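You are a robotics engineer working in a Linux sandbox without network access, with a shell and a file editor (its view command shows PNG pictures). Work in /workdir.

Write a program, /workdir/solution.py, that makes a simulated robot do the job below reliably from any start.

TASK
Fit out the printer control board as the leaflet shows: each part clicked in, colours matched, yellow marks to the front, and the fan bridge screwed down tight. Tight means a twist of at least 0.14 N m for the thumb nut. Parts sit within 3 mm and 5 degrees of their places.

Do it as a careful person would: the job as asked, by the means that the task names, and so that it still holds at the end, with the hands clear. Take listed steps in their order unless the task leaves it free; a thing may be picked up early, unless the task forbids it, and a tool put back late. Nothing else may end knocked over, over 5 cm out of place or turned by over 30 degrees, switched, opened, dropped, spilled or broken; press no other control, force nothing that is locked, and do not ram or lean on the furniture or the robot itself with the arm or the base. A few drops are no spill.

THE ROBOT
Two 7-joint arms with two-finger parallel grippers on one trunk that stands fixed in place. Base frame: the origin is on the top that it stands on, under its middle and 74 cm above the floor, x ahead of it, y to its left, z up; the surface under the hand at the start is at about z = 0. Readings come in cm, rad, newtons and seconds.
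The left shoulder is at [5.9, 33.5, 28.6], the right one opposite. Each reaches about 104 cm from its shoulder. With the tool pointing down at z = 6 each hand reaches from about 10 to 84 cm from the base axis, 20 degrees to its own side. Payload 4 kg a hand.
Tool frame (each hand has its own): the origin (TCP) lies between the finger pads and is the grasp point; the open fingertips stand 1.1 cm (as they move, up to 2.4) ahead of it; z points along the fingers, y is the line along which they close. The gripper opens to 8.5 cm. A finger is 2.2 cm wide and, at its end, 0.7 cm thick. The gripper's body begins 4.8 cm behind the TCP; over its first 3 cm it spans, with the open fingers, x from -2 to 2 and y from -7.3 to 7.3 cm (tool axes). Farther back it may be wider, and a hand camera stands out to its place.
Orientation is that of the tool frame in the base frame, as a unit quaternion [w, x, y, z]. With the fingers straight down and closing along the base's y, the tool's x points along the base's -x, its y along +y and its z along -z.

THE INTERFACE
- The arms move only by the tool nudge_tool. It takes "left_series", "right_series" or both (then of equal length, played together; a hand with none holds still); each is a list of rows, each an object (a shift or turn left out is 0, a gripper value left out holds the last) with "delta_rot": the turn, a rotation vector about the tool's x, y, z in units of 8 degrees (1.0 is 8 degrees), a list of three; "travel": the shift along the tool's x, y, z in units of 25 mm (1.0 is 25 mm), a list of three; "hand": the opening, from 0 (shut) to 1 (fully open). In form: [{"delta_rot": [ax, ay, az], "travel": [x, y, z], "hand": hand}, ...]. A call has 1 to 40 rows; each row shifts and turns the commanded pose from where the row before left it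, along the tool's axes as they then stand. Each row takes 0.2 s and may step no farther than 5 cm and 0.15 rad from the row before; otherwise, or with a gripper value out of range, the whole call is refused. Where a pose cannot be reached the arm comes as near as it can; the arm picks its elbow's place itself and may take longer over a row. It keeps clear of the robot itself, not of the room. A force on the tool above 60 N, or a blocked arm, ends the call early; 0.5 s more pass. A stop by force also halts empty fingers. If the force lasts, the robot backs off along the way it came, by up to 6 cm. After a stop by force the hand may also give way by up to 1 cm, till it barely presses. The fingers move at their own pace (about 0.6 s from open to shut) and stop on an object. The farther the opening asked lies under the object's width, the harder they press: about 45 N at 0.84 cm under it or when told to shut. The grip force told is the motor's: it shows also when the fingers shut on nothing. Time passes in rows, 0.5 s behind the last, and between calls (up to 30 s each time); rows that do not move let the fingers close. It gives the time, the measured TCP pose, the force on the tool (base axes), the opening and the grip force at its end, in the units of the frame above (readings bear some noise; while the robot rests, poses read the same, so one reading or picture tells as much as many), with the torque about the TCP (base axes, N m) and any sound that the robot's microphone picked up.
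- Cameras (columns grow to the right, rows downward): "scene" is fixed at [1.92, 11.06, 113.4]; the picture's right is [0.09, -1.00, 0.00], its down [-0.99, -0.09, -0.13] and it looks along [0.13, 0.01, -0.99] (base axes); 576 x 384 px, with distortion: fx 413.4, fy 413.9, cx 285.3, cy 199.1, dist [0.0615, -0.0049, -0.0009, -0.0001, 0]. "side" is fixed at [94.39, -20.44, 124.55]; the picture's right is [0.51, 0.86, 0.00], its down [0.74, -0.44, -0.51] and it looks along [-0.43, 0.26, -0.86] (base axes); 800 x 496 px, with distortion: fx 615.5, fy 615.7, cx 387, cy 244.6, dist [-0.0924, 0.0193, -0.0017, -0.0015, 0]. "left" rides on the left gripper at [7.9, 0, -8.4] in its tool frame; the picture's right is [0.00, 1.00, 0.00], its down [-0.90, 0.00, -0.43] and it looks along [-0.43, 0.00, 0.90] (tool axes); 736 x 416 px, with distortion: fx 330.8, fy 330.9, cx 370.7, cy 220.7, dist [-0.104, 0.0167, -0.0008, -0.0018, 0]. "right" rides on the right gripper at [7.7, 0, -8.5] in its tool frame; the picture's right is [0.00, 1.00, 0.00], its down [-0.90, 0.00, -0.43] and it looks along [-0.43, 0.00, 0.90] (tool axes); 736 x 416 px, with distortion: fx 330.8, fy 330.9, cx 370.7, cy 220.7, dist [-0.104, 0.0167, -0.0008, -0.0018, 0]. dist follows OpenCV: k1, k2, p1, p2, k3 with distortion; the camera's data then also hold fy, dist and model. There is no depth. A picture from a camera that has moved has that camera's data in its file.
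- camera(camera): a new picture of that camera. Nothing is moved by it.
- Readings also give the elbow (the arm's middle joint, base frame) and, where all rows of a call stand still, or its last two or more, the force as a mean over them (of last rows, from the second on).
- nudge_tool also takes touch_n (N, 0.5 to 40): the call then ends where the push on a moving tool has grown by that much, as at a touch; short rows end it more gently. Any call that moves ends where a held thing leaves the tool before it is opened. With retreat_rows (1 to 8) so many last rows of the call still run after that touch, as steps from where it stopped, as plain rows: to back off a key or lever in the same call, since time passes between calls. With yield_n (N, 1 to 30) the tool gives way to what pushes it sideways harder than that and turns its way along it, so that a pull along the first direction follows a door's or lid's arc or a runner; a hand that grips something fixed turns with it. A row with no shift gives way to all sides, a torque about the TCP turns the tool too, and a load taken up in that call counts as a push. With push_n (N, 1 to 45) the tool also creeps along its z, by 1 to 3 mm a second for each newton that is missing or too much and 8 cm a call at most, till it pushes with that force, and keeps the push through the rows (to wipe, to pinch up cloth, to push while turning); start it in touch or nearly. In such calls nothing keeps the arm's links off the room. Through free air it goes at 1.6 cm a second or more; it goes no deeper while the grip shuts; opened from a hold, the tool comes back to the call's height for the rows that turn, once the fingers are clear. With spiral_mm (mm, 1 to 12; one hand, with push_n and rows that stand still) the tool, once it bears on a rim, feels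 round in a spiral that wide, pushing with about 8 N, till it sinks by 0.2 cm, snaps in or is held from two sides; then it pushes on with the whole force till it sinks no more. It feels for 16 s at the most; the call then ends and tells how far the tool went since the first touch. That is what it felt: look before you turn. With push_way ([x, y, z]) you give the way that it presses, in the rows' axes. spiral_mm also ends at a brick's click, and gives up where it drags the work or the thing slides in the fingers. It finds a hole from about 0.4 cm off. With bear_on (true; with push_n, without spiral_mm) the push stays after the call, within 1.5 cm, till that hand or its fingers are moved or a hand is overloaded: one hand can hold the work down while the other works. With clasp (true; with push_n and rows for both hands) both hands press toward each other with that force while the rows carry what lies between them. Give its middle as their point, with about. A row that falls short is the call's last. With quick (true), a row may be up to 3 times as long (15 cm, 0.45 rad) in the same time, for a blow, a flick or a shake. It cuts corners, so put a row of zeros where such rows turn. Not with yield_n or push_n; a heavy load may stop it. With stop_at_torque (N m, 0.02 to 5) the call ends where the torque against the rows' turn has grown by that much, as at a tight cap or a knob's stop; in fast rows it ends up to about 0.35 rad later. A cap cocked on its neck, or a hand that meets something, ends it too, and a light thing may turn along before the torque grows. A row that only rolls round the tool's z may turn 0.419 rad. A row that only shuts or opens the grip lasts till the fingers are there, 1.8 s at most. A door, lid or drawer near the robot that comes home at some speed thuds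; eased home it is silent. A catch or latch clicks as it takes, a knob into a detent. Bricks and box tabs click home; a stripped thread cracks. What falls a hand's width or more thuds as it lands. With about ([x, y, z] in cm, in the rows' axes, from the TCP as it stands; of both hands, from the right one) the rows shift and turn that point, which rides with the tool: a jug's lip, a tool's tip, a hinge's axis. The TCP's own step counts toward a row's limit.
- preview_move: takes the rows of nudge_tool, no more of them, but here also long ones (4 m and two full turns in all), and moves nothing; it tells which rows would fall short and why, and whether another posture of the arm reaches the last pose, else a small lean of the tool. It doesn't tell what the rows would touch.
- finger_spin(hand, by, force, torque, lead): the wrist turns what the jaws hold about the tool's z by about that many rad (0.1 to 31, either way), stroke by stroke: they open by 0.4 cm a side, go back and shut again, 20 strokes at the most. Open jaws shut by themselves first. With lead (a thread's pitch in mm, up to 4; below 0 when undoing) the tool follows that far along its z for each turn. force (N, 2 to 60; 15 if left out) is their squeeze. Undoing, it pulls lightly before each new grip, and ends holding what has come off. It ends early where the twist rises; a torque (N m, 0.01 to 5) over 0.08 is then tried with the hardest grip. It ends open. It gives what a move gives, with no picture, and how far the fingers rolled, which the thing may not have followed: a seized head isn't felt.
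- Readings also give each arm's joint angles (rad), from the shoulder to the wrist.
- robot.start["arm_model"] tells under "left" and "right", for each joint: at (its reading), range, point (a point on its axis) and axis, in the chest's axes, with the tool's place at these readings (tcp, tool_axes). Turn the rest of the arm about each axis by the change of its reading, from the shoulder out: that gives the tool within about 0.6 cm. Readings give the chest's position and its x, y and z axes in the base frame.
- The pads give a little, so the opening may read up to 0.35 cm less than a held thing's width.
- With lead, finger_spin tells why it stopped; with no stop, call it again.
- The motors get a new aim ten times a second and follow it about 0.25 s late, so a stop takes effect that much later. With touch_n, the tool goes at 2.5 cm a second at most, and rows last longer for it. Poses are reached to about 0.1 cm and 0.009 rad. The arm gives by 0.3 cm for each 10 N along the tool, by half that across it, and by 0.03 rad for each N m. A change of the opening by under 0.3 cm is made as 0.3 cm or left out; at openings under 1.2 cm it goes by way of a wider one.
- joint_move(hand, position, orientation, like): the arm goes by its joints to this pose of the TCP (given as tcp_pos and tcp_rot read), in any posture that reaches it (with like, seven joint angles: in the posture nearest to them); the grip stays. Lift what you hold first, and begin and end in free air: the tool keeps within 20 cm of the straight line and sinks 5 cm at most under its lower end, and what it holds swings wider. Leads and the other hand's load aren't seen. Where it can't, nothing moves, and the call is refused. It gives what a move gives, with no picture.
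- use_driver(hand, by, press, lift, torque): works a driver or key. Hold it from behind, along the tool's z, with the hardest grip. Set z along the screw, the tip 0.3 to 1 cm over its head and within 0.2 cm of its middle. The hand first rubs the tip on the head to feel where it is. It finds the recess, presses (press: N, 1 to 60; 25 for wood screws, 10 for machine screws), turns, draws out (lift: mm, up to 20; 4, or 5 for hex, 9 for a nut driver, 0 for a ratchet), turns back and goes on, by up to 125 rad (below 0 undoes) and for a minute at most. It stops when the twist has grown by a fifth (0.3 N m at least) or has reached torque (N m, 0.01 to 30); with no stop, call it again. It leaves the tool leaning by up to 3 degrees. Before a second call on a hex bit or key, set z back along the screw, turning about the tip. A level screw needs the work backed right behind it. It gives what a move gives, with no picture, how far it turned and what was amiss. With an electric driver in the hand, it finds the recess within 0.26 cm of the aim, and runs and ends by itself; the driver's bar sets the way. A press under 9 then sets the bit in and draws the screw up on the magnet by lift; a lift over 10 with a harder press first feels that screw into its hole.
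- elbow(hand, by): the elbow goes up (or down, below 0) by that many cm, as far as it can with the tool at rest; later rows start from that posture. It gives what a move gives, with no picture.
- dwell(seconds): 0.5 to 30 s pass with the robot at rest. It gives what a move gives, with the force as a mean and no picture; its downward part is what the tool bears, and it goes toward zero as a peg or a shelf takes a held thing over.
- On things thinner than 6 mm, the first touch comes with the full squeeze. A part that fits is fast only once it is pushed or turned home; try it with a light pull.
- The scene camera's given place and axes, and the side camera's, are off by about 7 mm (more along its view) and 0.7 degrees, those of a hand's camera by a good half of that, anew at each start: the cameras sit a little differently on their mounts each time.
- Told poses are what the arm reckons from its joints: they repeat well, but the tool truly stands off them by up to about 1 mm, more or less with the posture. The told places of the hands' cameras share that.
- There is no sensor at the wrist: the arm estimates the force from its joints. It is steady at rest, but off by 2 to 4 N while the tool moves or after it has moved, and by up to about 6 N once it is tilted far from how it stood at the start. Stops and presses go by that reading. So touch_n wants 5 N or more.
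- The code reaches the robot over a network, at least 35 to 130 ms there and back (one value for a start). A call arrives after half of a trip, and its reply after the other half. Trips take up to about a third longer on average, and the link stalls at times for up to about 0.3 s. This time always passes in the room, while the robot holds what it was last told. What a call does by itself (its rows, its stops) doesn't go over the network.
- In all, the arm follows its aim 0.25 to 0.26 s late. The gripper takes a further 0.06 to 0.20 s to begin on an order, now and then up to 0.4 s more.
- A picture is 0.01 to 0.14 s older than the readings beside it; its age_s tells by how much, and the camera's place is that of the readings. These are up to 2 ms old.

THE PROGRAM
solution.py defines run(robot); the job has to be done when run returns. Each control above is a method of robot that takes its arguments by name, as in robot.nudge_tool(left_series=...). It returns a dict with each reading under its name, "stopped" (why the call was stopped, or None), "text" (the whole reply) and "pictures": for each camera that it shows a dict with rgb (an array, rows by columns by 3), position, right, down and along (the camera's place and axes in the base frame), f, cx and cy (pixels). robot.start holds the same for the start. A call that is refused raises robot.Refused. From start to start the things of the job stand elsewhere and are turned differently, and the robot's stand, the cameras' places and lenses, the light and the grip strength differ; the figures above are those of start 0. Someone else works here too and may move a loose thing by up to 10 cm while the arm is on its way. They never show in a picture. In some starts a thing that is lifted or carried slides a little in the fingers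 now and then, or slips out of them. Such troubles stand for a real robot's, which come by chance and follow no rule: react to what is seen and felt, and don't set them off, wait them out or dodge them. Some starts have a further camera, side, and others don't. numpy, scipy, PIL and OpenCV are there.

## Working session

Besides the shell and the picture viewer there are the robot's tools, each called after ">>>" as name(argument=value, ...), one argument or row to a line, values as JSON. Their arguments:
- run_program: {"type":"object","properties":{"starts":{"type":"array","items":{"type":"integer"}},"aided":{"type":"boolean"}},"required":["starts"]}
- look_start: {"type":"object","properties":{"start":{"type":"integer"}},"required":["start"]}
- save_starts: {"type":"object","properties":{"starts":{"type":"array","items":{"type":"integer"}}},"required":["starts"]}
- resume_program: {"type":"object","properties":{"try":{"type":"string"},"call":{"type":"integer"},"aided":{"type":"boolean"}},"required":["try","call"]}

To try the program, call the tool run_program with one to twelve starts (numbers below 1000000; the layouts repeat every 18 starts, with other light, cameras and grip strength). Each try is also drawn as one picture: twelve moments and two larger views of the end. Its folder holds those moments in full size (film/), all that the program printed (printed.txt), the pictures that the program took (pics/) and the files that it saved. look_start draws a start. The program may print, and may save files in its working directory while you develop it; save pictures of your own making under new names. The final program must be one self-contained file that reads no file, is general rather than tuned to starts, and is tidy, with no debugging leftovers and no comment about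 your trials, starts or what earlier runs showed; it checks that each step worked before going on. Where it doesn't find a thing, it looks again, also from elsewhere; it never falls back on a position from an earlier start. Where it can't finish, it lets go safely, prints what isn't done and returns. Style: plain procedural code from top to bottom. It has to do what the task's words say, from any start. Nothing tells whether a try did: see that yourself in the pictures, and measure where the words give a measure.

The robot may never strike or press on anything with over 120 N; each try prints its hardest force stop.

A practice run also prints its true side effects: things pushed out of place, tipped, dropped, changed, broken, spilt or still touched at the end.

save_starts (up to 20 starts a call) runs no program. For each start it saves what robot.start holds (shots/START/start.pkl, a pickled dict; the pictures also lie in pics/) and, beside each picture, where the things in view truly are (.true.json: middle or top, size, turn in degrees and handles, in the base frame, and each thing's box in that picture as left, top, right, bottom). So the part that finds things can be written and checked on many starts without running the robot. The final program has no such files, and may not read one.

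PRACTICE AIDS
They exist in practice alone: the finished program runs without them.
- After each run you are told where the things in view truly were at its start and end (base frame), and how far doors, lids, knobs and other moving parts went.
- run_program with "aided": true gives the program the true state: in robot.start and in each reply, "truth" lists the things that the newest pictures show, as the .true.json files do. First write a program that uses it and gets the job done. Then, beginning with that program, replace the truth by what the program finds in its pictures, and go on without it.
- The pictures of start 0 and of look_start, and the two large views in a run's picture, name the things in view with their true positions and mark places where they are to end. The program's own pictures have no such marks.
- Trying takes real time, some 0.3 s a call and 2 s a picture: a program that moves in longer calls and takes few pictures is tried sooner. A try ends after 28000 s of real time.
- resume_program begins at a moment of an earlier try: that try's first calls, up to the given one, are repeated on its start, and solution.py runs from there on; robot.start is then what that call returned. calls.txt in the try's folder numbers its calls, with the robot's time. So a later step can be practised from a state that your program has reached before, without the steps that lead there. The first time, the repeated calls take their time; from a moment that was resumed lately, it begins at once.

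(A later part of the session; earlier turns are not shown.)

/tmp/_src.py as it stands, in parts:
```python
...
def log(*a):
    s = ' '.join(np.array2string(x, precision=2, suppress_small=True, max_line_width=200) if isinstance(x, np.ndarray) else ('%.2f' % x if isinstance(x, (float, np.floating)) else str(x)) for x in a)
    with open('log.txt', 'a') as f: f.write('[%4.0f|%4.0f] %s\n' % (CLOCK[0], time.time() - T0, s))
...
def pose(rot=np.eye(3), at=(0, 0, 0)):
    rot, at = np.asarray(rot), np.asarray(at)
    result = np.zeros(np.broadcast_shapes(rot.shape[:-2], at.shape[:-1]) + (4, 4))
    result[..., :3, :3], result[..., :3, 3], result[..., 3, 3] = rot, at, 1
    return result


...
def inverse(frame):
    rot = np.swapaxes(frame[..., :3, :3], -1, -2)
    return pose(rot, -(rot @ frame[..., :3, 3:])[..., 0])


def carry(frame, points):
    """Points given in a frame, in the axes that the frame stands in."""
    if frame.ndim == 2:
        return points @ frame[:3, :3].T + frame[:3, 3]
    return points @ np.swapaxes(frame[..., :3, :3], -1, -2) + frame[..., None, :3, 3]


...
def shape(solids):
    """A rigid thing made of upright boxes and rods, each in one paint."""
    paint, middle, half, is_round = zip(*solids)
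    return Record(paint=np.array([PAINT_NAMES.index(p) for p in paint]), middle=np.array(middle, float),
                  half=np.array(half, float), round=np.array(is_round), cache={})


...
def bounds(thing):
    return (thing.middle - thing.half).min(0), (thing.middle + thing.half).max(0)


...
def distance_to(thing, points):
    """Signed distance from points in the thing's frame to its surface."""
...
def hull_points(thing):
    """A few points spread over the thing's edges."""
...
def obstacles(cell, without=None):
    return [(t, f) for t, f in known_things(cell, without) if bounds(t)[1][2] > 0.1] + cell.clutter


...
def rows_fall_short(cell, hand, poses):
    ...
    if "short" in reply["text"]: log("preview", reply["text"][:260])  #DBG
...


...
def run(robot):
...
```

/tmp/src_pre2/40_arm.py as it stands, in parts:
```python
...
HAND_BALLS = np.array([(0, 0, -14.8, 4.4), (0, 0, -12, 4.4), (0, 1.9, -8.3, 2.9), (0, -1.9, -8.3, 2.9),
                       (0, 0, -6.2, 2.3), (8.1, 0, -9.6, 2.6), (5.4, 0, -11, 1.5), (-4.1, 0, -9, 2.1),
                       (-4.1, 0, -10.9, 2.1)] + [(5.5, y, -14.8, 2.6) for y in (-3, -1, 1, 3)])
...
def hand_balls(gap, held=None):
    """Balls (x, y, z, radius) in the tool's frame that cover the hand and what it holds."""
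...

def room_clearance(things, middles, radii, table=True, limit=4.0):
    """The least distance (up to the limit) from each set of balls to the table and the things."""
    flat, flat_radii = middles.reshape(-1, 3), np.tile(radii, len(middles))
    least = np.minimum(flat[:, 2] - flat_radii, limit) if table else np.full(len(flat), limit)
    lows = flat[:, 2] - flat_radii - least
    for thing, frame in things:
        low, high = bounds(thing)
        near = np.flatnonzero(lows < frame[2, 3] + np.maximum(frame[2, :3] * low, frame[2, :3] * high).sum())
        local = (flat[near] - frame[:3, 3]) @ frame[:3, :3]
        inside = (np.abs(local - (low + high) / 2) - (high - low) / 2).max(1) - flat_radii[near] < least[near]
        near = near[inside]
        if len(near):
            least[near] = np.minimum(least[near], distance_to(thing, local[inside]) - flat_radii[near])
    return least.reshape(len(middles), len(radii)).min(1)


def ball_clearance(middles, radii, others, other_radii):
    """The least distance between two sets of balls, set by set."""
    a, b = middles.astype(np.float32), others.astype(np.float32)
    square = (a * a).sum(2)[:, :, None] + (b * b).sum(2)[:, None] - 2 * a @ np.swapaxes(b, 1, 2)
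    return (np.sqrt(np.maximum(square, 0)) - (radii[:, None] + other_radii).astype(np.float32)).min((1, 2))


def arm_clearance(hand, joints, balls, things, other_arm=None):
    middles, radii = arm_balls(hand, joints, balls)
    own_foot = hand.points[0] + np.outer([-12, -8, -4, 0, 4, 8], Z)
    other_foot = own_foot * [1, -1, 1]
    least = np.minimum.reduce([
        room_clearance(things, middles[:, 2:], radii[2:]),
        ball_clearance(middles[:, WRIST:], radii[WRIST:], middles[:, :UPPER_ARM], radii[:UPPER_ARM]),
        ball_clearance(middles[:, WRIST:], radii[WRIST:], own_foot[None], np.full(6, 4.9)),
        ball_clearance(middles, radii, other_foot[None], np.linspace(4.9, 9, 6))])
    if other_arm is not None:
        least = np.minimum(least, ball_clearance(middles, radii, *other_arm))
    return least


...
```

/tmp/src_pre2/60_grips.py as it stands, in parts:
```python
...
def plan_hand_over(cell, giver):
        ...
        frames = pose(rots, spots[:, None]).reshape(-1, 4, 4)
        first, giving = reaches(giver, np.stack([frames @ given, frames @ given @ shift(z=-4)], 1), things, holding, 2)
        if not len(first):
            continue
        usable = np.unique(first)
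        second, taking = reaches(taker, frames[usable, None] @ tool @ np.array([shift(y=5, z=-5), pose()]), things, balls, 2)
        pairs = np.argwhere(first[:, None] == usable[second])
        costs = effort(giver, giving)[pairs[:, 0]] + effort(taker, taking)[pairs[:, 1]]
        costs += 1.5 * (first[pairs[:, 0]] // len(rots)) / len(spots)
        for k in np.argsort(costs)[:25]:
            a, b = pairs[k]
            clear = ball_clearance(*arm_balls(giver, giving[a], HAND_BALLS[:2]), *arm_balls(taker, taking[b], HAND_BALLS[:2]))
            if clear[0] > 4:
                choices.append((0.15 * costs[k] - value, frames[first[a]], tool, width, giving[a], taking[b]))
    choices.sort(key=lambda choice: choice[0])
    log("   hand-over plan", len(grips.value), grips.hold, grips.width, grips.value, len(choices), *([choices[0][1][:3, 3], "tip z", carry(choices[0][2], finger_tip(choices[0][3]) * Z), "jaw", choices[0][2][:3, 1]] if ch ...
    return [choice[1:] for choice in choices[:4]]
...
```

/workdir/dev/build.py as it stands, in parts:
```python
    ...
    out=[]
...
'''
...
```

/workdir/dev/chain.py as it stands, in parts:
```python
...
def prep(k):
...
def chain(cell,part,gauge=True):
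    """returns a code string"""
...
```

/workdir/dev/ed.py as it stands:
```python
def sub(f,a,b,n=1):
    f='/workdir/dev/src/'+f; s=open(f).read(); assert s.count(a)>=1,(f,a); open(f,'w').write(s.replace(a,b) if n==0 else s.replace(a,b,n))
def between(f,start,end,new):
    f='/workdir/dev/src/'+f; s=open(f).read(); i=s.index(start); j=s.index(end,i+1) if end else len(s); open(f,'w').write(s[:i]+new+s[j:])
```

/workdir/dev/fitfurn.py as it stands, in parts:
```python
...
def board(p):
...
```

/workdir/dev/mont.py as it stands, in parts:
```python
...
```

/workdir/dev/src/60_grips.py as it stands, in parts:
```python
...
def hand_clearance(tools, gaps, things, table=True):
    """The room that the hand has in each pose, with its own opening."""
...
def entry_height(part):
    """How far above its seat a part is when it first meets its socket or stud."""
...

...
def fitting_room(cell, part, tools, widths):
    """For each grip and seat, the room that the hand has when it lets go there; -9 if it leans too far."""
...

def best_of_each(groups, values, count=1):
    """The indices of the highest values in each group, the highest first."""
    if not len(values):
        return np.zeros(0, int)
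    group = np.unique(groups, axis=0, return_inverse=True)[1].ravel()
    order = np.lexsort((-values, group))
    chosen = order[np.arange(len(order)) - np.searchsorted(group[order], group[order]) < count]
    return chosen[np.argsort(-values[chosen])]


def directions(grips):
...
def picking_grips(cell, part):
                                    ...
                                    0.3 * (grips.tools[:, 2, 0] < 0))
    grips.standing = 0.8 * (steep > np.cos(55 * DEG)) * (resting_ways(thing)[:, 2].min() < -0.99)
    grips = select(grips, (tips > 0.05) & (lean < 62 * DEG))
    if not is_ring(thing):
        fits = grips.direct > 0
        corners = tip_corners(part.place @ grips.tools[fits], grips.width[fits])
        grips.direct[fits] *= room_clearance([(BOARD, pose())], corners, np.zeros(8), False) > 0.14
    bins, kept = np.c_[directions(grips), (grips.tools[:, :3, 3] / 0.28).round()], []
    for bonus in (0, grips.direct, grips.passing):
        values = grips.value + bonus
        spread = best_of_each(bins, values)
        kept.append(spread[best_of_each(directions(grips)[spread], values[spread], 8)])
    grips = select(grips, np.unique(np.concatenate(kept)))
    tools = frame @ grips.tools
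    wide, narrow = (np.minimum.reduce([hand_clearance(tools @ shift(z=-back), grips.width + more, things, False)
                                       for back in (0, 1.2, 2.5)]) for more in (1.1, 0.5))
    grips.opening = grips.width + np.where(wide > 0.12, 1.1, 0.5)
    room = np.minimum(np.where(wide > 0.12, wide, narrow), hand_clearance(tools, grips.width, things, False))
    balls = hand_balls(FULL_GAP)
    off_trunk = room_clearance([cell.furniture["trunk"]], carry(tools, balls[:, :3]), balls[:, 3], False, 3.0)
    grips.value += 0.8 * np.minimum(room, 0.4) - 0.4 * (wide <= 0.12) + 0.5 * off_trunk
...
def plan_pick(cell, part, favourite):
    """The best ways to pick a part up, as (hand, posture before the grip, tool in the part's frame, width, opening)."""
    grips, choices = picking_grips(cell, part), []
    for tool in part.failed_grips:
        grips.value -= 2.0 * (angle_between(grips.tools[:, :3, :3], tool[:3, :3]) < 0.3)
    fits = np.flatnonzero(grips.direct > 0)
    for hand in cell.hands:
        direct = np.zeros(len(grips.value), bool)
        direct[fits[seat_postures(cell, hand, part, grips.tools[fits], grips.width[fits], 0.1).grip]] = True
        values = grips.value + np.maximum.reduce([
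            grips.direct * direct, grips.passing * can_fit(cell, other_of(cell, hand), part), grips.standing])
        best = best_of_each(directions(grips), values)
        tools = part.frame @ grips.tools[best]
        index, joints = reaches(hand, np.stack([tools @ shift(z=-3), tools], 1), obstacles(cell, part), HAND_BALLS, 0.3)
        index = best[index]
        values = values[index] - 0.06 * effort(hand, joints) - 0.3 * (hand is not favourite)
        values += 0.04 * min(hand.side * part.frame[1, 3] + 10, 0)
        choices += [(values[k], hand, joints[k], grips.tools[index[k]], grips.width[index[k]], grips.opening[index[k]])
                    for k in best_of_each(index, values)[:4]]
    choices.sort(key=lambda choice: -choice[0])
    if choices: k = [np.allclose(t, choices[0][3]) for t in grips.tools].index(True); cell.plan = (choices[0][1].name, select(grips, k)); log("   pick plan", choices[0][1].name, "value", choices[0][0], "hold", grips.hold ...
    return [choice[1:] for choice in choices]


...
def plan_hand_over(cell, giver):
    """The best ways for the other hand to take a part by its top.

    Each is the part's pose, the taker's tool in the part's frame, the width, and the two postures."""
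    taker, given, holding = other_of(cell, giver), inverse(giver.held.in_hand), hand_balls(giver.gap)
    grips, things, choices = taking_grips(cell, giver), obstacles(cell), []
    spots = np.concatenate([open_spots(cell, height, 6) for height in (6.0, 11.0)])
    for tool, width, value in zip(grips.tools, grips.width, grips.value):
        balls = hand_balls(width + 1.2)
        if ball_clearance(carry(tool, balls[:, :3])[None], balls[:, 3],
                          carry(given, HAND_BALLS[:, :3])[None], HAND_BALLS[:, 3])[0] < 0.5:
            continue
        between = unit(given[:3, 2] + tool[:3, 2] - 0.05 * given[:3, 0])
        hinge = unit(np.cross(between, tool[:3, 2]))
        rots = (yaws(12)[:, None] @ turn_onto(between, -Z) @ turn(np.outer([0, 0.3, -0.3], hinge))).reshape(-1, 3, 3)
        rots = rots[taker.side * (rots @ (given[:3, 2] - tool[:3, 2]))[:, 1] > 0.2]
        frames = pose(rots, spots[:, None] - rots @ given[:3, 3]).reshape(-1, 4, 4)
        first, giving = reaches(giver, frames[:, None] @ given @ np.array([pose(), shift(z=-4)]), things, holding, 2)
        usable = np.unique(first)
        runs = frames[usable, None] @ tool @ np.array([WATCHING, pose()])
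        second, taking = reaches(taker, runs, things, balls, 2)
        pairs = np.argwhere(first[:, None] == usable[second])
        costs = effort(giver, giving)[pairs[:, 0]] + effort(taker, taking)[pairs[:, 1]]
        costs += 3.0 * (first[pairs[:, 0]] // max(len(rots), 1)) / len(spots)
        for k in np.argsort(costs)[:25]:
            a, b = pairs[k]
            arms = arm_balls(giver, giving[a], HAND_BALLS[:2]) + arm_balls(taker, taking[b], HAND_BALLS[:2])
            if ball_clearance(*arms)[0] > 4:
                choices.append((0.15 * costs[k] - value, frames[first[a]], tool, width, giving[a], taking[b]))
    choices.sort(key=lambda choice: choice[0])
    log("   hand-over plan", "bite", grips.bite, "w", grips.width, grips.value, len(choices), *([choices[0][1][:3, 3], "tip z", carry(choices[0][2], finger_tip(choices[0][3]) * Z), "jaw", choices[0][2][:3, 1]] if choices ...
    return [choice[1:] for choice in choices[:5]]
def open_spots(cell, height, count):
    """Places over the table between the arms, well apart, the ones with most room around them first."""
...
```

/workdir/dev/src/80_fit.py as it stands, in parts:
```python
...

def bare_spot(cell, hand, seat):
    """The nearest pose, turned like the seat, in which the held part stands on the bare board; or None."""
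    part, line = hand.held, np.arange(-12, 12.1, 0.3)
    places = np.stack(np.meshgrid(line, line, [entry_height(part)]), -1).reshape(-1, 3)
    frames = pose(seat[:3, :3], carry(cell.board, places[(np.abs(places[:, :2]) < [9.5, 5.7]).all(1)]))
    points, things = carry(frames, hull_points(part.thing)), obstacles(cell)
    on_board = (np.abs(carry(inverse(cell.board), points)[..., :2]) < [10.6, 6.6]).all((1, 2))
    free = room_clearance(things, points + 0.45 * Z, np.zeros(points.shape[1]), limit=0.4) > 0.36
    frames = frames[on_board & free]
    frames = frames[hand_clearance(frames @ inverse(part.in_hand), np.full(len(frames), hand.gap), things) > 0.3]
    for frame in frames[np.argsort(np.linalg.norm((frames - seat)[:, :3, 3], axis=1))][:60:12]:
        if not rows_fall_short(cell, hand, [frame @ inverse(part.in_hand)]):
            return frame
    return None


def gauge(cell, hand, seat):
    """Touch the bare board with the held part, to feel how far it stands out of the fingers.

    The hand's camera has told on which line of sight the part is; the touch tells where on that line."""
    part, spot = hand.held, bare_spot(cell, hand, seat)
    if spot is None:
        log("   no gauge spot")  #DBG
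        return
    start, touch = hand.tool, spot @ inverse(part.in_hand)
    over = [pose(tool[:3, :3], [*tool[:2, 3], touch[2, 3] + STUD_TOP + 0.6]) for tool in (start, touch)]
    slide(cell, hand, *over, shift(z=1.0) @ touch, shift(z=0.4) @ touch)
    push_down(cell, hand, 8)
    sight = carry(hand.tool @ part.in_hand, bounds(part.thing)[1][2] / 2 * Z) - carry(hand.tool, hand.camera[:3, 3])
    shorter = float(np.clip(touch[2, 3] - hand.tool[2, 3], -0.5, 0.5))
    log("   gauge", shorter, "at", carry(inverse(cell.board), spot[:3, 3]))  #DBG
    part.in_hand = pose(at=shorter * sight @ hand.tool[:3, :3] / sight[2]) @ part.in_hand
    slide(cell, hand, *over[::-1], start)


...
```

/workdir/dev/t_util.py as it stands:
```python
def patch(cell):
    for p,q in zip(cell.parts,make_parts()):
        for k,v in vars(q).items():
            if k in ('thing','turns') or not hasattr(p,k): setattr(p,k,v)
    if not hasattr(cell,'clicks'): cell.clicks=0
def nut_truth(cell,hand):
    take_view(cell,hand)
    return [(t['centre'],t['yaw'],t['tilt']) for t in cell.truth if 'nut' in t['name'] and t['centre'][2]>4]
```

```bash
cd /workdir/dev; cat > /tmp/d2.py <<'E'
import sys; sys.path.insert(0,'/workdir/dev')
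from chain import *
import lib, cProfile,pstats
cell=prep(2)
ob=lib.bare_spot
def bs(cell,hand,seat):
    s=ob(cell,hand,seat); print(carry(inverse(cell.board),s[:3,3]),carry(inverse(cell.board),seat[:3,3]), len(hull_points(hand.held.thing))); return s
import chain as C; C.bare_spot=bs
def f():
  for part in cell.parts[:3]:
    print(chain(cell,part)); part.frame=cell.board@part.place; part.fitted=True
cProfile.run('f()','/tmp/prof'); pstats.Stats('/tmp/prof').sort_stats('cumtime').print_stats(22)
print(hull_points(cell.parts[0].thing).round(2).tolist())
E
OMP_NUM_THREADS=1 python3 /tmp/d2.py | cut -c1-1500 | grep -v "^$"
```

```text
[-6.3  1.5  0.6] [-5.7   3.8   0.82] 41
lh0.8^g2
[-1.2  3.9  0.6] [-1.9   3.8   0.82] 41
lh0.8g0
[1.2 3.9 0.6] [1.9  3.8  0.82] 41
lh0.8^g0
Sun Dec 27 15:58:02 2026    /tmp/prof
         673020 function calls (673002 primitive calls) in 20.424 seconds
   Ordered by: cumulative time
   List reduced from 319 to 22 due to restriction <22>
   ncalls  tottime  percall  cumtime  percall filename:lineno(function)
        1    0.000    0.000   20.424   20.424 {built-in method builtins.exec}
        1    0.000    0.000   20.424   20.424 <string>:1(<module>)
        1    0.000    0.000   20.424   20.424 /tmp/d2.py:9(f)
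        3    0.001    0.000   20.424    6.808 /workdir/dev/chain.py:10(chain)
        3    0.015    0.005   13.739    4.580 /tmp/_src.py:1908(plan_hand_over)
       45    0.015    0.000   11.948    0.266 /tmp/_src.py:1416(reaches)
      249    4.018    0.016   10.318    0.041 /tmp/_src.py:1144(room_clearance)
       36    1.273    0.035    5.395    0.150 /tmp/_src.py:1081(postures)
       82    0.013    0.000    5.192    0.063 /tmp/_src.py:1167(arm_clearance)
       83    1.454    0.018    4.794    0.058 /tmp/_src.py:1058(solve_arm)
     1269    3.070    0.002    3.706    0.003 /tmp/_src.py:154(distance_to)
       81    0.021    0.000    3.665    0.045 /tmp/_src.py:1714(hand_clearance)
        3    0.000    0.000    3.288    1.096 /tmp/d2.py:6(bs)
        3    0.016    0.005    3.286    1.095 /tmp/_src.py:2198(bare_spot)
        3    0.004    0.001    3.153    1.051 /tmp/_src.py:1869(plan_pick)
    42020    2.909    0.000    2.909    0.000 {method 'reduce' of 'numpy.ufunc' objects}
        3    0.001    0.000    2.836    0.945 /tmp/_src.py:1893(taking_grips)
       24    0.003    0.000    2.316    0.096 /tmp/_src.py:1758(fitting_room)
    13185    0.036    0.000    2.310    0.000 {method 'max' of 'numpy.ndarray' objects}
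       72    0.002    0.000    2.297    0.032 /tmp/_src.py:1764(<genexpr>)
        3    0.018    0.006    1.835    0.612 /tmp/_src.py:1828(picking_grips)
[[0.63, -1.02, 0.41], [-0.63, 1.02, 0.41], [-0.76, -0.89, 0.41], [0.76, -0.89, 0.41], [-0.34, -0.35, 1.7], [0.34, -0.35, 1.7], [-0.34, 0.85, 1.7], [0.34, 0.85, 1.7], [-0.46, -0.23, 1.7], [-0.46, 0.73, 1.7], [0.46, -0.23, 1.7], [0.46, 0.73, 1.7], [-0.46, 0.85, 1.57], [0.46, 0.85, 1.57], [-0.76, -1.02, 0.12], [-0.76, 1.02, 0.12], [-0.67, -0.79, -0.6], [-0.67, 0.79, -0.6], [-0.67, -0.92, -0.45], [-0.67, 0.92, -0.45], [0.76, -1.02, 0.12], [0.76, 1.02, 0.12], [0.67, -0.79, -0.6], [0.67, 0.79, -0.6], [0.67, -0.92, -0.45], [0.67, 0.92, -0.45], [-0.6, 0.0, 0.0], [0.6, 0.0, 0.0], [0.46, 0.85, 0.8], [-0.46, -0.35, 0.8], [0.46, -0.35, 0.8], [-0.13, -1.02, 0.41], [0.13, 1.02, 0.25], [-0.67, 0.0, -0.6], [0.67, 0.0, -0.6], [-0.76, 0.38, 0.41], [0.76, 0.38, 0.41], [-0.6, -0.53, 0.0], [0.6, -0.53, 0.0], [-0.12, -0.35, 0.41], [-0.46, 0.85, 1.06]]
```

```bash
cd /workdir/dev; python3 - <<'E'
from ed import *
between('80_fit.py','def bare_spot(','def gauge(','''def bare_spot(cell, hand, seat):
    """The nearest pose, turned like the seat, in which the held part stands on the bare board; or None."""
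    part, things = hand.held, obstacles(cell)
    places = np.stack(np.meshgrid(np.arange(-104, 105) / 10, np.arange(-64, 65) / 10, [0.0]), -1)[:, :, 0]
    columns = carry(cell.board, places.reshape(-1, 1, 3) + np.outer([0.05, 1.15], Z))
    bare = (room_clearance(things, columns, np.zeros(2), False, 0.1) > 0.01).reshape(places.shape[:2])
    footprint = np.ones(2 * np.round(10 * bounds(part.thing)[1][1::-1] + 3).astype(int) + 1)
    margin = cv2.distanceTransform(cv2.erode(bare.astype(np.uint8), footprint, borderValue=0), cv2.DIST_L2, 3) / 10
    frames = pose(seat[:3, :3], carry(cell.board, places[margin > 0] + entry_height(part) * Z))
    costs = np.linalg.norm((frames - seat)[:, :3, 3], axis=1) - 10 * np.minimum(margin[margin > 0], 0.35)
    frames = frames[best_of_each(np.round(frames[:, :2, 3]), -costs)]
    tools = frames @ inverse(part.in_hand)
    free = np.flatnonzero(hand_clearance(tools, np.full(len(tools), hand.gap), things) > 0.3)
    return next((frames[k] for k in free[:6] if not rows_fall_short(cell, hand, tools[k, None])), None)


''')
between('40_arm.py','def room_clearance(','def ball_clearance(','''def room_clearance(things, middles, radii, table=True, limit=4.0):
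    """The least distance (up to the limit) from each set of balls to the table and the things."""
    flat, flat_radii = middles.reshape(-1, 3), np.tile(radii, len(middles))
    least = np.minimum(flat[:, 2] - flat_radii, limit) if table else np.full(len(flat), limit)
    x, y, z = np.ascontiguousarray(flat.T)
    for thing, frame in things:
        low, high = bounds(thing)
        centre, half = carry(frame, (low + high) / 2), np.abs(frame[:3, :3]) @ (high - low) / 2
        outside = np.maximum(np.maximum(np.abs(x - centre[0]) - half[0], np.abs(y - centre[1]) - half[1]),
                             np.abs(z - centre[2]) - half[2])
        near = np.flatnonzero(outside - flat_radii < least)
        if len(near):
            apart = distance_to(thing, (flat[near] - frame[:3, 3]) @ frame[:3, :3])
            least[near] = np.minimum(least[near], apart - flat_radii[near])
    return least.reshape(len(middles), len(radii)).min(1)


''')
sub('40_arm.py','room_clearance(things, middles[:, 2:], radii[2:]),','room_clearance(things, middles[:, 2:], radii[2:]),')
sub('60_grips.py','''    spots = np.concatenate([open_spots(cell, height, 6) for height in (6.0, 11.0)])
    for tool, width, value in zip(grips.tools, grips.width, grips.value):
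        balls = hand_balls(width + 1.2)
        if ball_clearance(carry(tool, balls[:, :3])[None], balls[:, 3],
                          carry(given, HAND_BALLS[:, :3])[None], HAND_BALLS[:, 3])[0] < 0.5:
            continue
''','''    spots = open_spots(cell, 0.0, 6)
    for (tool, width, value), height in itertools.product(zip(grips.tools, grips.width, grips.value), (7, 12)):
        balls = hand_balls(width + 1.2)
        bodies = carry(tool, balls[:, :3])[None], balls[:, 3], carry(given, HAND_BALLS[:, :3])[None], HAND_BALLS[:, 3]
        if len(choices) > 4 or ball_clearance(*bodies)[0] < 0.5:
            continue
''')
sub('60_grips.py','frames = pose(rots, spots[:, None] - rots @ given[:3, 3])','frames = pose(rots, spots[:, None] + height * Z - rots @ given[:3, 3])')
sub('60_grips.py','costs += 3.0 * (first','costs += 1.5 * (first')
E
OMP_NUM_THREADS=1 python3 /tmp/d2.py | cut -c1-200 | grep -v "^$" | head -24
```

```text
[-6.1  1.1  0.6] [-5.7   3.8   0.82] 41
lh0.8g2
[-1.9  1.3  0.6] [-1.9   3.8   0.82] 41
lh0.8g2
[1.  1.2 0.6] [1.9  3.8  0.82] 41
lh0.8^g2
Sun Dec 27 15:58:48 2026    /tmp/prof
         527830 function calls (527812 primitive calls) in 8.648 seconds
   Ordered by: cumulative time
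   List reduced from 323 to 22 due to restriction <22>
   ncalls  tottime  percall  cumtime  percall filename:lineno(function)
        1    0.000    0.000    8.648    8.648 {built-in method builtins.exec}
        1    0.000    0.000    8.648    8.648 <string>:1(<module>)
        1    0.000    0.000    8.648    8.648 /tmp/d2.py:9(f)
        3    0.001    0.000    8.647    2.882 /workdir/dev/chain.py:10(chain)
        3    0.005    0.002    3.890    1.297 /tmp/_src.py:1909(plan_hand_over)
      229    0.874    0.004    3.727    0.016 /tmp/_src.py:1144(room_clearance)
       35    0.004    0.000    3.052    0.087 /tmp/_src.py:1417(reaches)
        3    0.005    0.002    2.976    0.992 /tmp/_src.py:1870(plan_pick)
      803    2.145    0.003    2.544    0.003 /tmp/_src.py:154(distance_to)
       81    0.019    0.000    2.087    0.026 /tmp/_src.py:1715(hand_clearance)
        3    0.001    0.000    2.032    0.677 /tmp/_src.py:1894(taking_grips)
       63    0.510    0.008    1.917    0.030 /tmp/_src.py:1058(solve_arm)
       26    0.265    0.010    1.823    0.070 /tmp/_src.py:1081(postures)
```

```bash
cd /workdir/dev; export OMP_NUM_THREADS=1 OPENBLAS_NUM_THREADS=1
(timeout 560 python3 chain.py 0 1 2 3 4 5 6 7 8 > /tmp/o1 2>&1 & timeout 560 python3 chain.py 9 10 11 12 13 14 15 16 17 > /tmp/o2 2>&1; wait); cat /tmp/o1 /tmp/o2
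```

```text
0 lh0.8g2 rh0.8g2 lh0.8g2 lh0.8g3 l41h0.5^g2 lg- rh0.5g1 rh0.5g1 lh1.0g2 lh1.0g7 l r r r lh0.7^ 95s
1 l41h0.8g2 lh0.8g2 N lh0.8g3 l41Drg2 lDrg- rDlh0.5g1 rDlh0.5g1 lh1.0g2 lh1.0^g3 r r r rh0.8^ l 88s
2 lh0.8g2 lh0.8g2 lh0.8^g2 lh0.8g3 rh0.8g2 lg- rDrh0.5g1 rh0.5g1 rh1.0g2 lDr55g7 r r r lDrh0.7^ lh0.7^ 105s
3 lh0.8g2 l54Drg2 lh0.8g2 lh0.8g3 rh0.8g2 lg- lh0.5g1 lh0.5g1 rh1.0g2 lh1.0^g7 r r r l rDlDlDL 141s
9 rh0.8g2 rh0.8g2 l55Dlg2 lh0.8g3 lh0.8g2 lg- lh0.5g1 lDlg1 lh1.0g2 rh1.0^g2 l r r l rh0.7^ 115s
10 lh0.8g2 lh0.8g2 lh0.8g2 lh0.8g3 lh0.8g2 lg- rh0.5g1 rh0.5g1 lh1.0g2 lh1.0g7 r r r l rDl 119s
11 lh0.8g2 lh0.8g2 lh0.8g2 rh0.8g3 rh0.8g2 lg- rDrh0.5g1 rh0.5g1 rh1.0g2 rh1.0g7 r r r l rDlDlDL 145s
12 lh0.8g2 lh0.8g2 lh0.8g2 rh0.8g3 lh0.8g2 l41Drg- lh0.5g1 lDlh0.5g1 lh1.0g2 rh1.0g7 r l r r lh0.7^ 155s
```

```bash
cd /workdir/dev; sed -i 's/np.full(len(tools), hand.gap), things) > 0.3)/np.full(len(tools), hand.gap), things) > 0.15)/' src/80_fit.py; cat > /tmp/d2.py <<'E'
import sys; sys.path.insert(0,'/workdir/dev')
from chain import *
import lib, cProfile,pstats
cell=prep(10)
def f():
  for k,part in enumerate(cell.parts):
    t=time.time()
    if k>=5 and k not in(6,7): print(part.name,chain(cell,part),'%.1f'%(time.time()-t))
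    part.frame=cell.board@part.place; part.fitted=True
cProfile.run('f()','/tmp/prof'); pstats.Stats('/tmp/prof').sort_stats('cumtime').print_stats(16)
E
OMP_NUM_THREADS=1 python3 /tmp/d2.py | cut -c1-200 | grep -v "^$" | head -34
```

```text
processor module lg2 2.7
orange terminal block lh1.0g2 5.6
green terminal block lh1.0g1 5.1
left spacer r 48.1
right spacer r 44.7
fan bridge r 1.9
left thumb nut l 10.8
right thumb nut rDl 21.0
Sun Dec 27 16:10:55 2026    /tmp/prof
         3946904 function calls in 139.870 seconds
   Ordered by: cumulative time
   List reduced from 285 to 16 due to restriction <16>
   ncalls  tottime  percall  cumtime  percall filename:lineno(function)
        1    0.000    0.000  139.870  139.870 {built-in method builtins.exec}
        1    0.000    0.000  139.870  139.870 <string>:1(<module>)
        1    0.001    0.001  139.870  139.870 /tmp/d2.py:5(f)
        8    0.002    0.000  139.869   17.484 /workdir/dev/chain.py:10(chain)
        9    0.031    0.003  131.253   14.584 /tmp/_src.py:1870(plan_pick)
       56    0.122    0.002  108.344    1.935 /tmp/_src.py:1769(seat_postures)
       78    0.135    0.002   81.378    1.043 /tmp/_src.py:1417(reaches)
       68   17.515    0.258   46.116    0.678 /tmp/_src.py:1081(postures)
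      181   13.952    0.077   43.695    0.241 /tmp/_src.py:1058(solve_arm)
      491   12.690    0.026   42.005    0.086 /tmp/_src.py:1144(room_clearance)
      199    0.093    0.000   29.424    0.148 /tmp/_src.py:1715(hand_clearance)
     2140   24.078    0.011   27.692    0.013 /tmp/_src.py:154(distance_to)
       59    0.012    0.000   26.599    0.451 /tmp/_src.py:1759(fitting_room)
      177    0.010    0.000   26.532    0.150 /tmp/_src.py:1765(<genexpr>)
        9    0.263    0.029   19.911    2.212 /tmp/_src.py:1829(picking_grips)
     2408   10.039    0.004   18.633    0.008 /tmp/_src.py:1042(link_frames)
```

```bash
cd /workdir/dev; python3 - <<'E'
from ed import *
sub('60_grips.py','''    fits = np.flatnonzero(grips.direct > 0)
    for hand''','''    fits = np.flatnonzero(grips.direct > 0)
    fits = fits[fitting_room(cell, part, grips.tools[fits], grips.width[fits]).max(1, initial=-9) > 0.1]
    fits = fits[best_of_each(directions(grips)[fits], (grips.value + grips.direct)[fits])][:24]
    for hand''')
sub('60_grips.py','''    for bonus in (0, grips.direct, grips.passing):
        values = grips.value + bonus
        spread = best_of_each(bins, values)
        kept.append(spread[best_of_each(directions(grips)[spread], values[spread], 8)])
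''','''    for bonus in (1, grips.direct, grips.passing):
        values = (grips.value + bonus + 9) * (bonus > 0)
        spread = best_of_each(bins, values)
        spread = spread[values[spread] > 0]
        kept.append(spread[best_of_each(directions(grips)[spread], values[spread], 8)])
''')
sub('60_grips.py','''def best_of_each(groups, values, count=1):''','''def best_of_each(groups, values, count=1):''')
E
OMP_NUM_THREADS=1 python3 /tmp/d2.py | cut -c1-200 | grep -v "^$" | head -9; python3 build.py t_full.py
```

```text
processor module lg2 3.4
orange terminal block lh1.0g2 5.5
green terminal block lh1.0g1 4.8
left spacer r 14.9
right spacer r 17.2
fan bridge r 2.7
left thumb nut l 6.4
right thumb nut rDl 11.7
Sun Dec 27 16:12:19 2026    /tmp/prof
2442 lines
```

>>> run_program(
  starts=[99,100],
  aided=true,
)

```text
start 99: the program ran to its end; ended at 1886 s after 1021 calls; force stops 0; side effects: none; picture: runs/017_start99/film.png
truly, at the start (base frame, cm): orange spacer middle [20.7, -9.6, 1.7], turned 118.0 degrees; orange spacer middle [30.8, -32.5, 2.3], turned 5.0 degrees; fan bridge middle [48.4, -23.1, 1.5], turned 91.0 degrees; purple stepper driver middle [22.2, 18.3, 0.7], turned 142.0 degrees; red stepper driver middle [46.8, 0.9, 0.7], turned 10.0 degrees; blue stepper driver middle [19.4, 40.9, 0.7], turned 85.0 degrees; white stepper driver middle [42.8, 21.7, 0.7], turned -164.0 degrees; processor module middle [36.1, 39.3, 0.7], turned -24.0 degrees; black relay middle [41.1, 36.8, 0.8], turned 138.0 degrees; red fuse middle [23.2, 4.7, 0.2], turned 123.0 degrees; blue fuse middle [27.3, 8.6, 0.6], turned 90.0 degrees; green terminal block middle [28.4, -10.6, 0.7], turned 116.0 degrees; orange terminal block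 middle [13.7, -12.5, 0.7], turned -114.0 degrees; thumb nut middle [16.0, 5.7, 0.7], turned 49.0 degrees; thumb nut middle [16.5, -17.9, 0.7], turned 173.0 degrees; bridge rest middle [44.4, -18.1, 0.7], turned -93.0 degrees
truly, at the end (base frame, cm): orange spacer middle [39.1, 13.2, 3.3], turned 161.0 degrees; orange spacer middle [39.1, -5.2, 3.3], turned 50.0 degrees; fan bridge middle [39.1, 4.0, 5.7], turned 90.0 degrees; purple stepper driver middle [39.1, 9.7, 3.0], turned -90.0 degrees; red stepper driver middle [39.1, 5.9, 3.0], turned -90.0 degrees; blue stepper driver middle [39.1, 2.1, 3.0], turned -90.0 degrees; white stepper driver middle [39.1, -1.7, 3.0], turned -90.0 degrees; processor module middle [33.1, 5.4, 2.4], turned -90.0 degrees; black relay middle [34.5, 1.0, 2.9], turned -90.0 degrees; red fuse middle [34.5, 11.2, 2.7], turned 89.0 degrees; blue fuse middle [30.9, 11.2, 2.7], turned 90.0 degrees; green terminal block middle [30.5, 0.6, 2.9], turned -90.0 degrees; orange terminal block middle [30.5, -3.8, 2.9], turned -90.0 degrees; thumb nut middle [39.1, 13.2, 6.0], turned 75.0 degrees; thumb nut middle [39.1, -5.2, 6.0], turned -166.0 degrees; bridge rest middle [44.4, -18.1, 0.7], turned -93.0 degrees
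undone []

start 100: the program ran to its end; ended at 1487 s after 744 calls; force stops 0; side effects: none; picture: runs/017_start100/film.png
truly, at the start (base frame, cm): orange spacer middle [32.5, -41.0, 1.7], turned -131.0 degrees; orange spacer middle [26.7, -31.4, 2.3], turned -100.0 degrees; fan bridge middle [47.0, -33.2, 2.0], turned 60.0 degrees; purple stepper driver middle [34.9, 30.1, 0.7], turned 66.0 degrees; red stepper driver middle [29.8, 28.1, 0.7], turned -11.0 degrees; blue stepper driver middle [33.1, 43.4, 0.7], turned -67.0 degrees; white stepper driver middle [19.6, 12.8, 0.7], turned -40.0 degrees; processor module middle [54.8, 30.7, 0.7], turned 94.0 degrees; black relay middle [28.1, 49.4, 0.8], turned 105.0 degrees; red fuse middle [22.8, 6.3, 0.2], turned -25.0 degrees; blue fuse middle [43.7, -10.5, 0.2], turned 80.0 degrees; green terminal block middle [16.0, 4.2, 0.7], turned -147.0 degrees; orange terminal block middle [46.1, 1.4, 0.7], turned -41.0 degrees; thumb nut middle [37.8, -8.4, 1.0], turned -133.0 degrees; thumb nut middle [19.8, -13.1, 0.7], turned 160.0 degrees; leaflet middle [61.1, 2.1, 13.3], turned -87.0 degrees
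truly, at the end (base frame, cm): orange spacer middle [39.1, 13.2, 3.3], turned 4.0 degrees; orange spacer middle [39.1, -5.2, 3.3], turned -55.0 degrees; fan bridge middle [39.1, 4.0, 5.7], turned 90.0 degrees; purple stepper driver middle [39.1, 9.7, 3.0], turned -90.0 degrees; red stepper driver middle [39.1, 5.9, 3.0], turned -90.0 degrees; blue stepper driver middle [39.1, 2.1, 3.0], turned -90.0 degrees; white stepper driver middle [39.1, -1.7, 3.0], turned -90.0 degrees; processor module middle [33.2, 5.4, 2.4], turned -90.0 degrees; black relay middle [34.5, 1.0, 2.9], turned -90.0 degrees; red fuse middle [34.5, 11.2, 2.7], turned -91.0 degrees; blue fuse middle [30.9, 11.2, 2.7], turned 90.0 degrees; green terminal block middle [30.5, 0.6, 2.9], turned -90.0 degrees; orange terminal block middle [30.5, -3.8, 2.9], turned -90.0 degrees; thumb nut middle [39.1, 13.2, 6.0], turned -94.0 degrees; thumb nut middle [39.1, -5.2, 6.0], turned -179.0 degrees; leaflet middle [61.1, 2.1, 13.3], turned -87.0 degrees
undone []
```

```bash
cd /workdir/dev; python3 summ.py 017; cat > ins.sh <<'E'
#!/bin/bash
for d in /workdir/runs/$1_start*; do echo -n "--- ${d##*start}"; grep -h "====\|push \|sunk to\|pressed\|gauge" $d/log.txt | grep -v "push clock" | sed 's/^\[[ 0-9|]*\] *//; s/  */ /g' | awk '/====/{printf "\n%s %s:",$2,substr($3,1,4); next} /gauge/{printf " G%s",$2; next} /push 8 {}/{next} /push/{printf " p%s%s=%s",$2,($3=="{}"?"":"S"),($3=="{}"?$5:$6); next} /sunk/{sub(/sunk to /,""); sub(/of.*clicks/,"c"); printf " %s;",$0; next} /pressed/{printf " P%s;",$NF}' | cut -c1-${W:-260}; echo; done
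E
chmod +x ins.sh; ./ins.sh 017; grep -h "rolled" /workdir/runs/017_start*/log.txt | cut -c1-150
```

```text
100 study 74 purste:lgogiP redste:lgogiP bluste:lgogiP whiste:lgogiP rel:lgogiP promod:lgiP redfus:lgogiP blufus:lgogiP orater:lgogiP greter:rlgogiP [1488|1925] cpu 239.61
99 study 80 purste:lgogiP redste:lgogiP bluste:lgDlgogiP whiste:lgogiP rel:lgogiP promod:lgiP redfus:lgogiP blufus:ltlgDlgogiiDlglglglglgogogogiP orater:lgoogiP greter:lgogiP lefspa:rlgi [1886|2497] cpu 290.42
--- 100
purple step: G-0.02 p7=0.82 p13=0.02 p19=0.03 [-0.03 0.06 0.07] c 0; p20=0.13 P1;
red step: G-0.03 p7=0.76 p13=0.01 p19=0.13 [ 0. 0.01 -0.04] c 1; p20=0.01 P1;
blue step: G-0.03 p7=0.79 p13=0.01 p19=0.02 [0.03 0.1 0.09] c 0; p20=0.13 P1;
white step: G-0.13 p7=0.80 p13=0.01 p19=0.11 [ 0.03 0.04 -0. ] c 1; p20=0.02 P1;
relay : G0.03 p7=0.45 p13=0.19 p19=0.34 [-0.01 0.04 -0.03] c 1; p20=0.02 P1;
processor modu: G0.02 p7=0.37 p13S=0.26 p13=0.01 p19=0.34 [-0. -0.01 -0.08] c 1; p20=0.04 P1;
red fuse: G-0.33 p7=0.46 p13=0.17 p19=0.40 [-0.08 0.14 -0.08] c 1; p20=0.06 P1;
blue fuse: G-0.09 p7=0.45 p13=0.19 p19=0.38 [ 0.03 0.07 -0.07] c 1; p20=0.03 P1;
orange term: G0.08 p7=0.59 p13=0.55 [ 0.02 0.06 -0.02] c 1; p20=0.02 P1;
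green term: G0.12 p7=1.13 p13=0.07 [ 0.12 -0.05 -0. ] c 1; p20=0.01 P1;
left spac: p10S=3.81 [ 0.12 0.04 -0.05] of 4.75;
right spac: [ 0.01 -0. -0.02] of 4.75;
fan brid: [ 0.04 0.03 -0.03] of 1.35;
left thum: p8S=0.08 [ 0.1 -0.05 0.55] of 0.95;
right thum: p8S=0.05 [ 0.09 -0.05 0.56] of 0.95;

--- 99
purple step: G0.07 p7=0.29 p13S=0.47 p13=0.03 p19=0.11 [0.05 0.02 0.01] c 1; p20=0.01 P1;
red step: G-0.20 p7=0.72 p13=0.01 p19=0.12 [-0.06 0.02 0.04] c 1; p20=0.01 P1;
blue step: G-0.05 p7=0.75 p13=0.02 p19=0.03 [-0.03 0.09 0.05] c 0; p20=0.12 P1;
white step: G0.04 p7=0.80 p13=0.01 p19=0.10 [ 0.07 0.09 -0. ] c 1; p20=0.02 P1;
relay : G-0.02 p7=0.41 p13S=0.38 p13=0.14 [ 0.04 -0.02 0.03] c 1; p20=0.02 P1;
processor modu: G0.01 p7=0.39 p13S=0.24 p13=0.01 p19=0.33 [ 0.09 0. -0.01] c 1; p20=0.05 P1;
red fuse: G-0.01 p7=0.41 p13=0.07 p19=0.51 [-0.03 0.14 -0.07] c 1; p20=0.03 P1;
blue fuse: G0.50 p7=0.53 p13=0.00 p19=0.00 p26=0.12 p33=0.12 [-0.12 0.17 0.16] c 0; G0.50 p7=0.26 p13S=0.87 p13=0.01 p19=0.00 p26=0.01 p33=0.04 [-0.96 -1.31 -0.27] c 0; G-0.08 p7=0.39 p13=0.06 p19=0.53 [ 0.02 0.07 -0.05] c 1; p20=0.04 P1;
orange term: G0.10 p7=0.99 p13=0.01 p19=0.08 [0. 0.04 0.02] c 1; p20=0.01 P1;
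green term: G0.07 p7=0.78 p13=0.21 p19=0.10 [ 0.09 0.05 -0.01] c 1; p20=0.01 P1;
left spac: [-0.03 0.03 -0.01] of 4.75;
right spac: [ 0.1 0. -0.03] of 4.75;
fan brid: [ 0.01 0.03 -0.03] of 1.35;
left thum: p8S=0.05 [0.06 0.08 0.54] of 0.95;
right thum: p8S=0.08 [0.3 0.06 0.46] of 0.95;

[1114|1511]    reply {'fingers rolled': 12.566, 'strokes': 5}
[1170|1571]    reply {'fingers rolled': 12.566, 'strokes': 5}
[1235|1645]    reply {'stopped': 'the twist at the wrist rose to the torque asked for', 'fingers rolled': 12.13, 'strokes': 6}
[1246|1659]    reply {'stopped': 'the twist at the wrist rose to the torque asked for', 'fingers rolled': 0.017, 'strokes': 2}
[1348|1773]    reply {'fingers rolled': 12.566, 'strokes': 5}
[1405|1831]    reply {'fingers rolled': 12.566, 'strokes': 5}
[1470|1901]    reply {'stopped': 'the twist at the wrist rose to the torque asked for', 'fingers rolled': 11.798, 'strokes': 6}
[1481|1918]    reply {'stopped': 'the twist at the wrist rose to the torque asked for', 'fingers rolled': 0.035, 'strokes': 2}
[1505|2035]    reply {'fingers rolled': 12.566, 'strokes': 5}
[1562|2103]    reply {'fingers rolled': 12.566, 'strokes': 5}
[1626|2181]    reply {'stopped': 'the twist at the wrist rose to the torque asked for', 'fingers rolled': 12.147, 'strokes': 6}
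[1637|2197]    reply {'stopped': 'the twist at the wrist rose to the torque asked for', 'fingers rolled': 0.035, 'strokes': 2}
[1748|2332]    reply {'fingers rolled': 12.566, 'strokes': 6}
[1806|2398]    reply {'fingers rolled': 12.566, 'strokes': 6}
[1869|2479]    reply {'stopped': 'the twist at the wrist rose to the torque asked for', 'fingers rolled': 11.537, 'strokes': 7}
[1880|2492]    reply {'stopped': 'the twist at the wrist rose to the torque asked for', 'fingers rolled': 0.035, 'strokes': 2}
```

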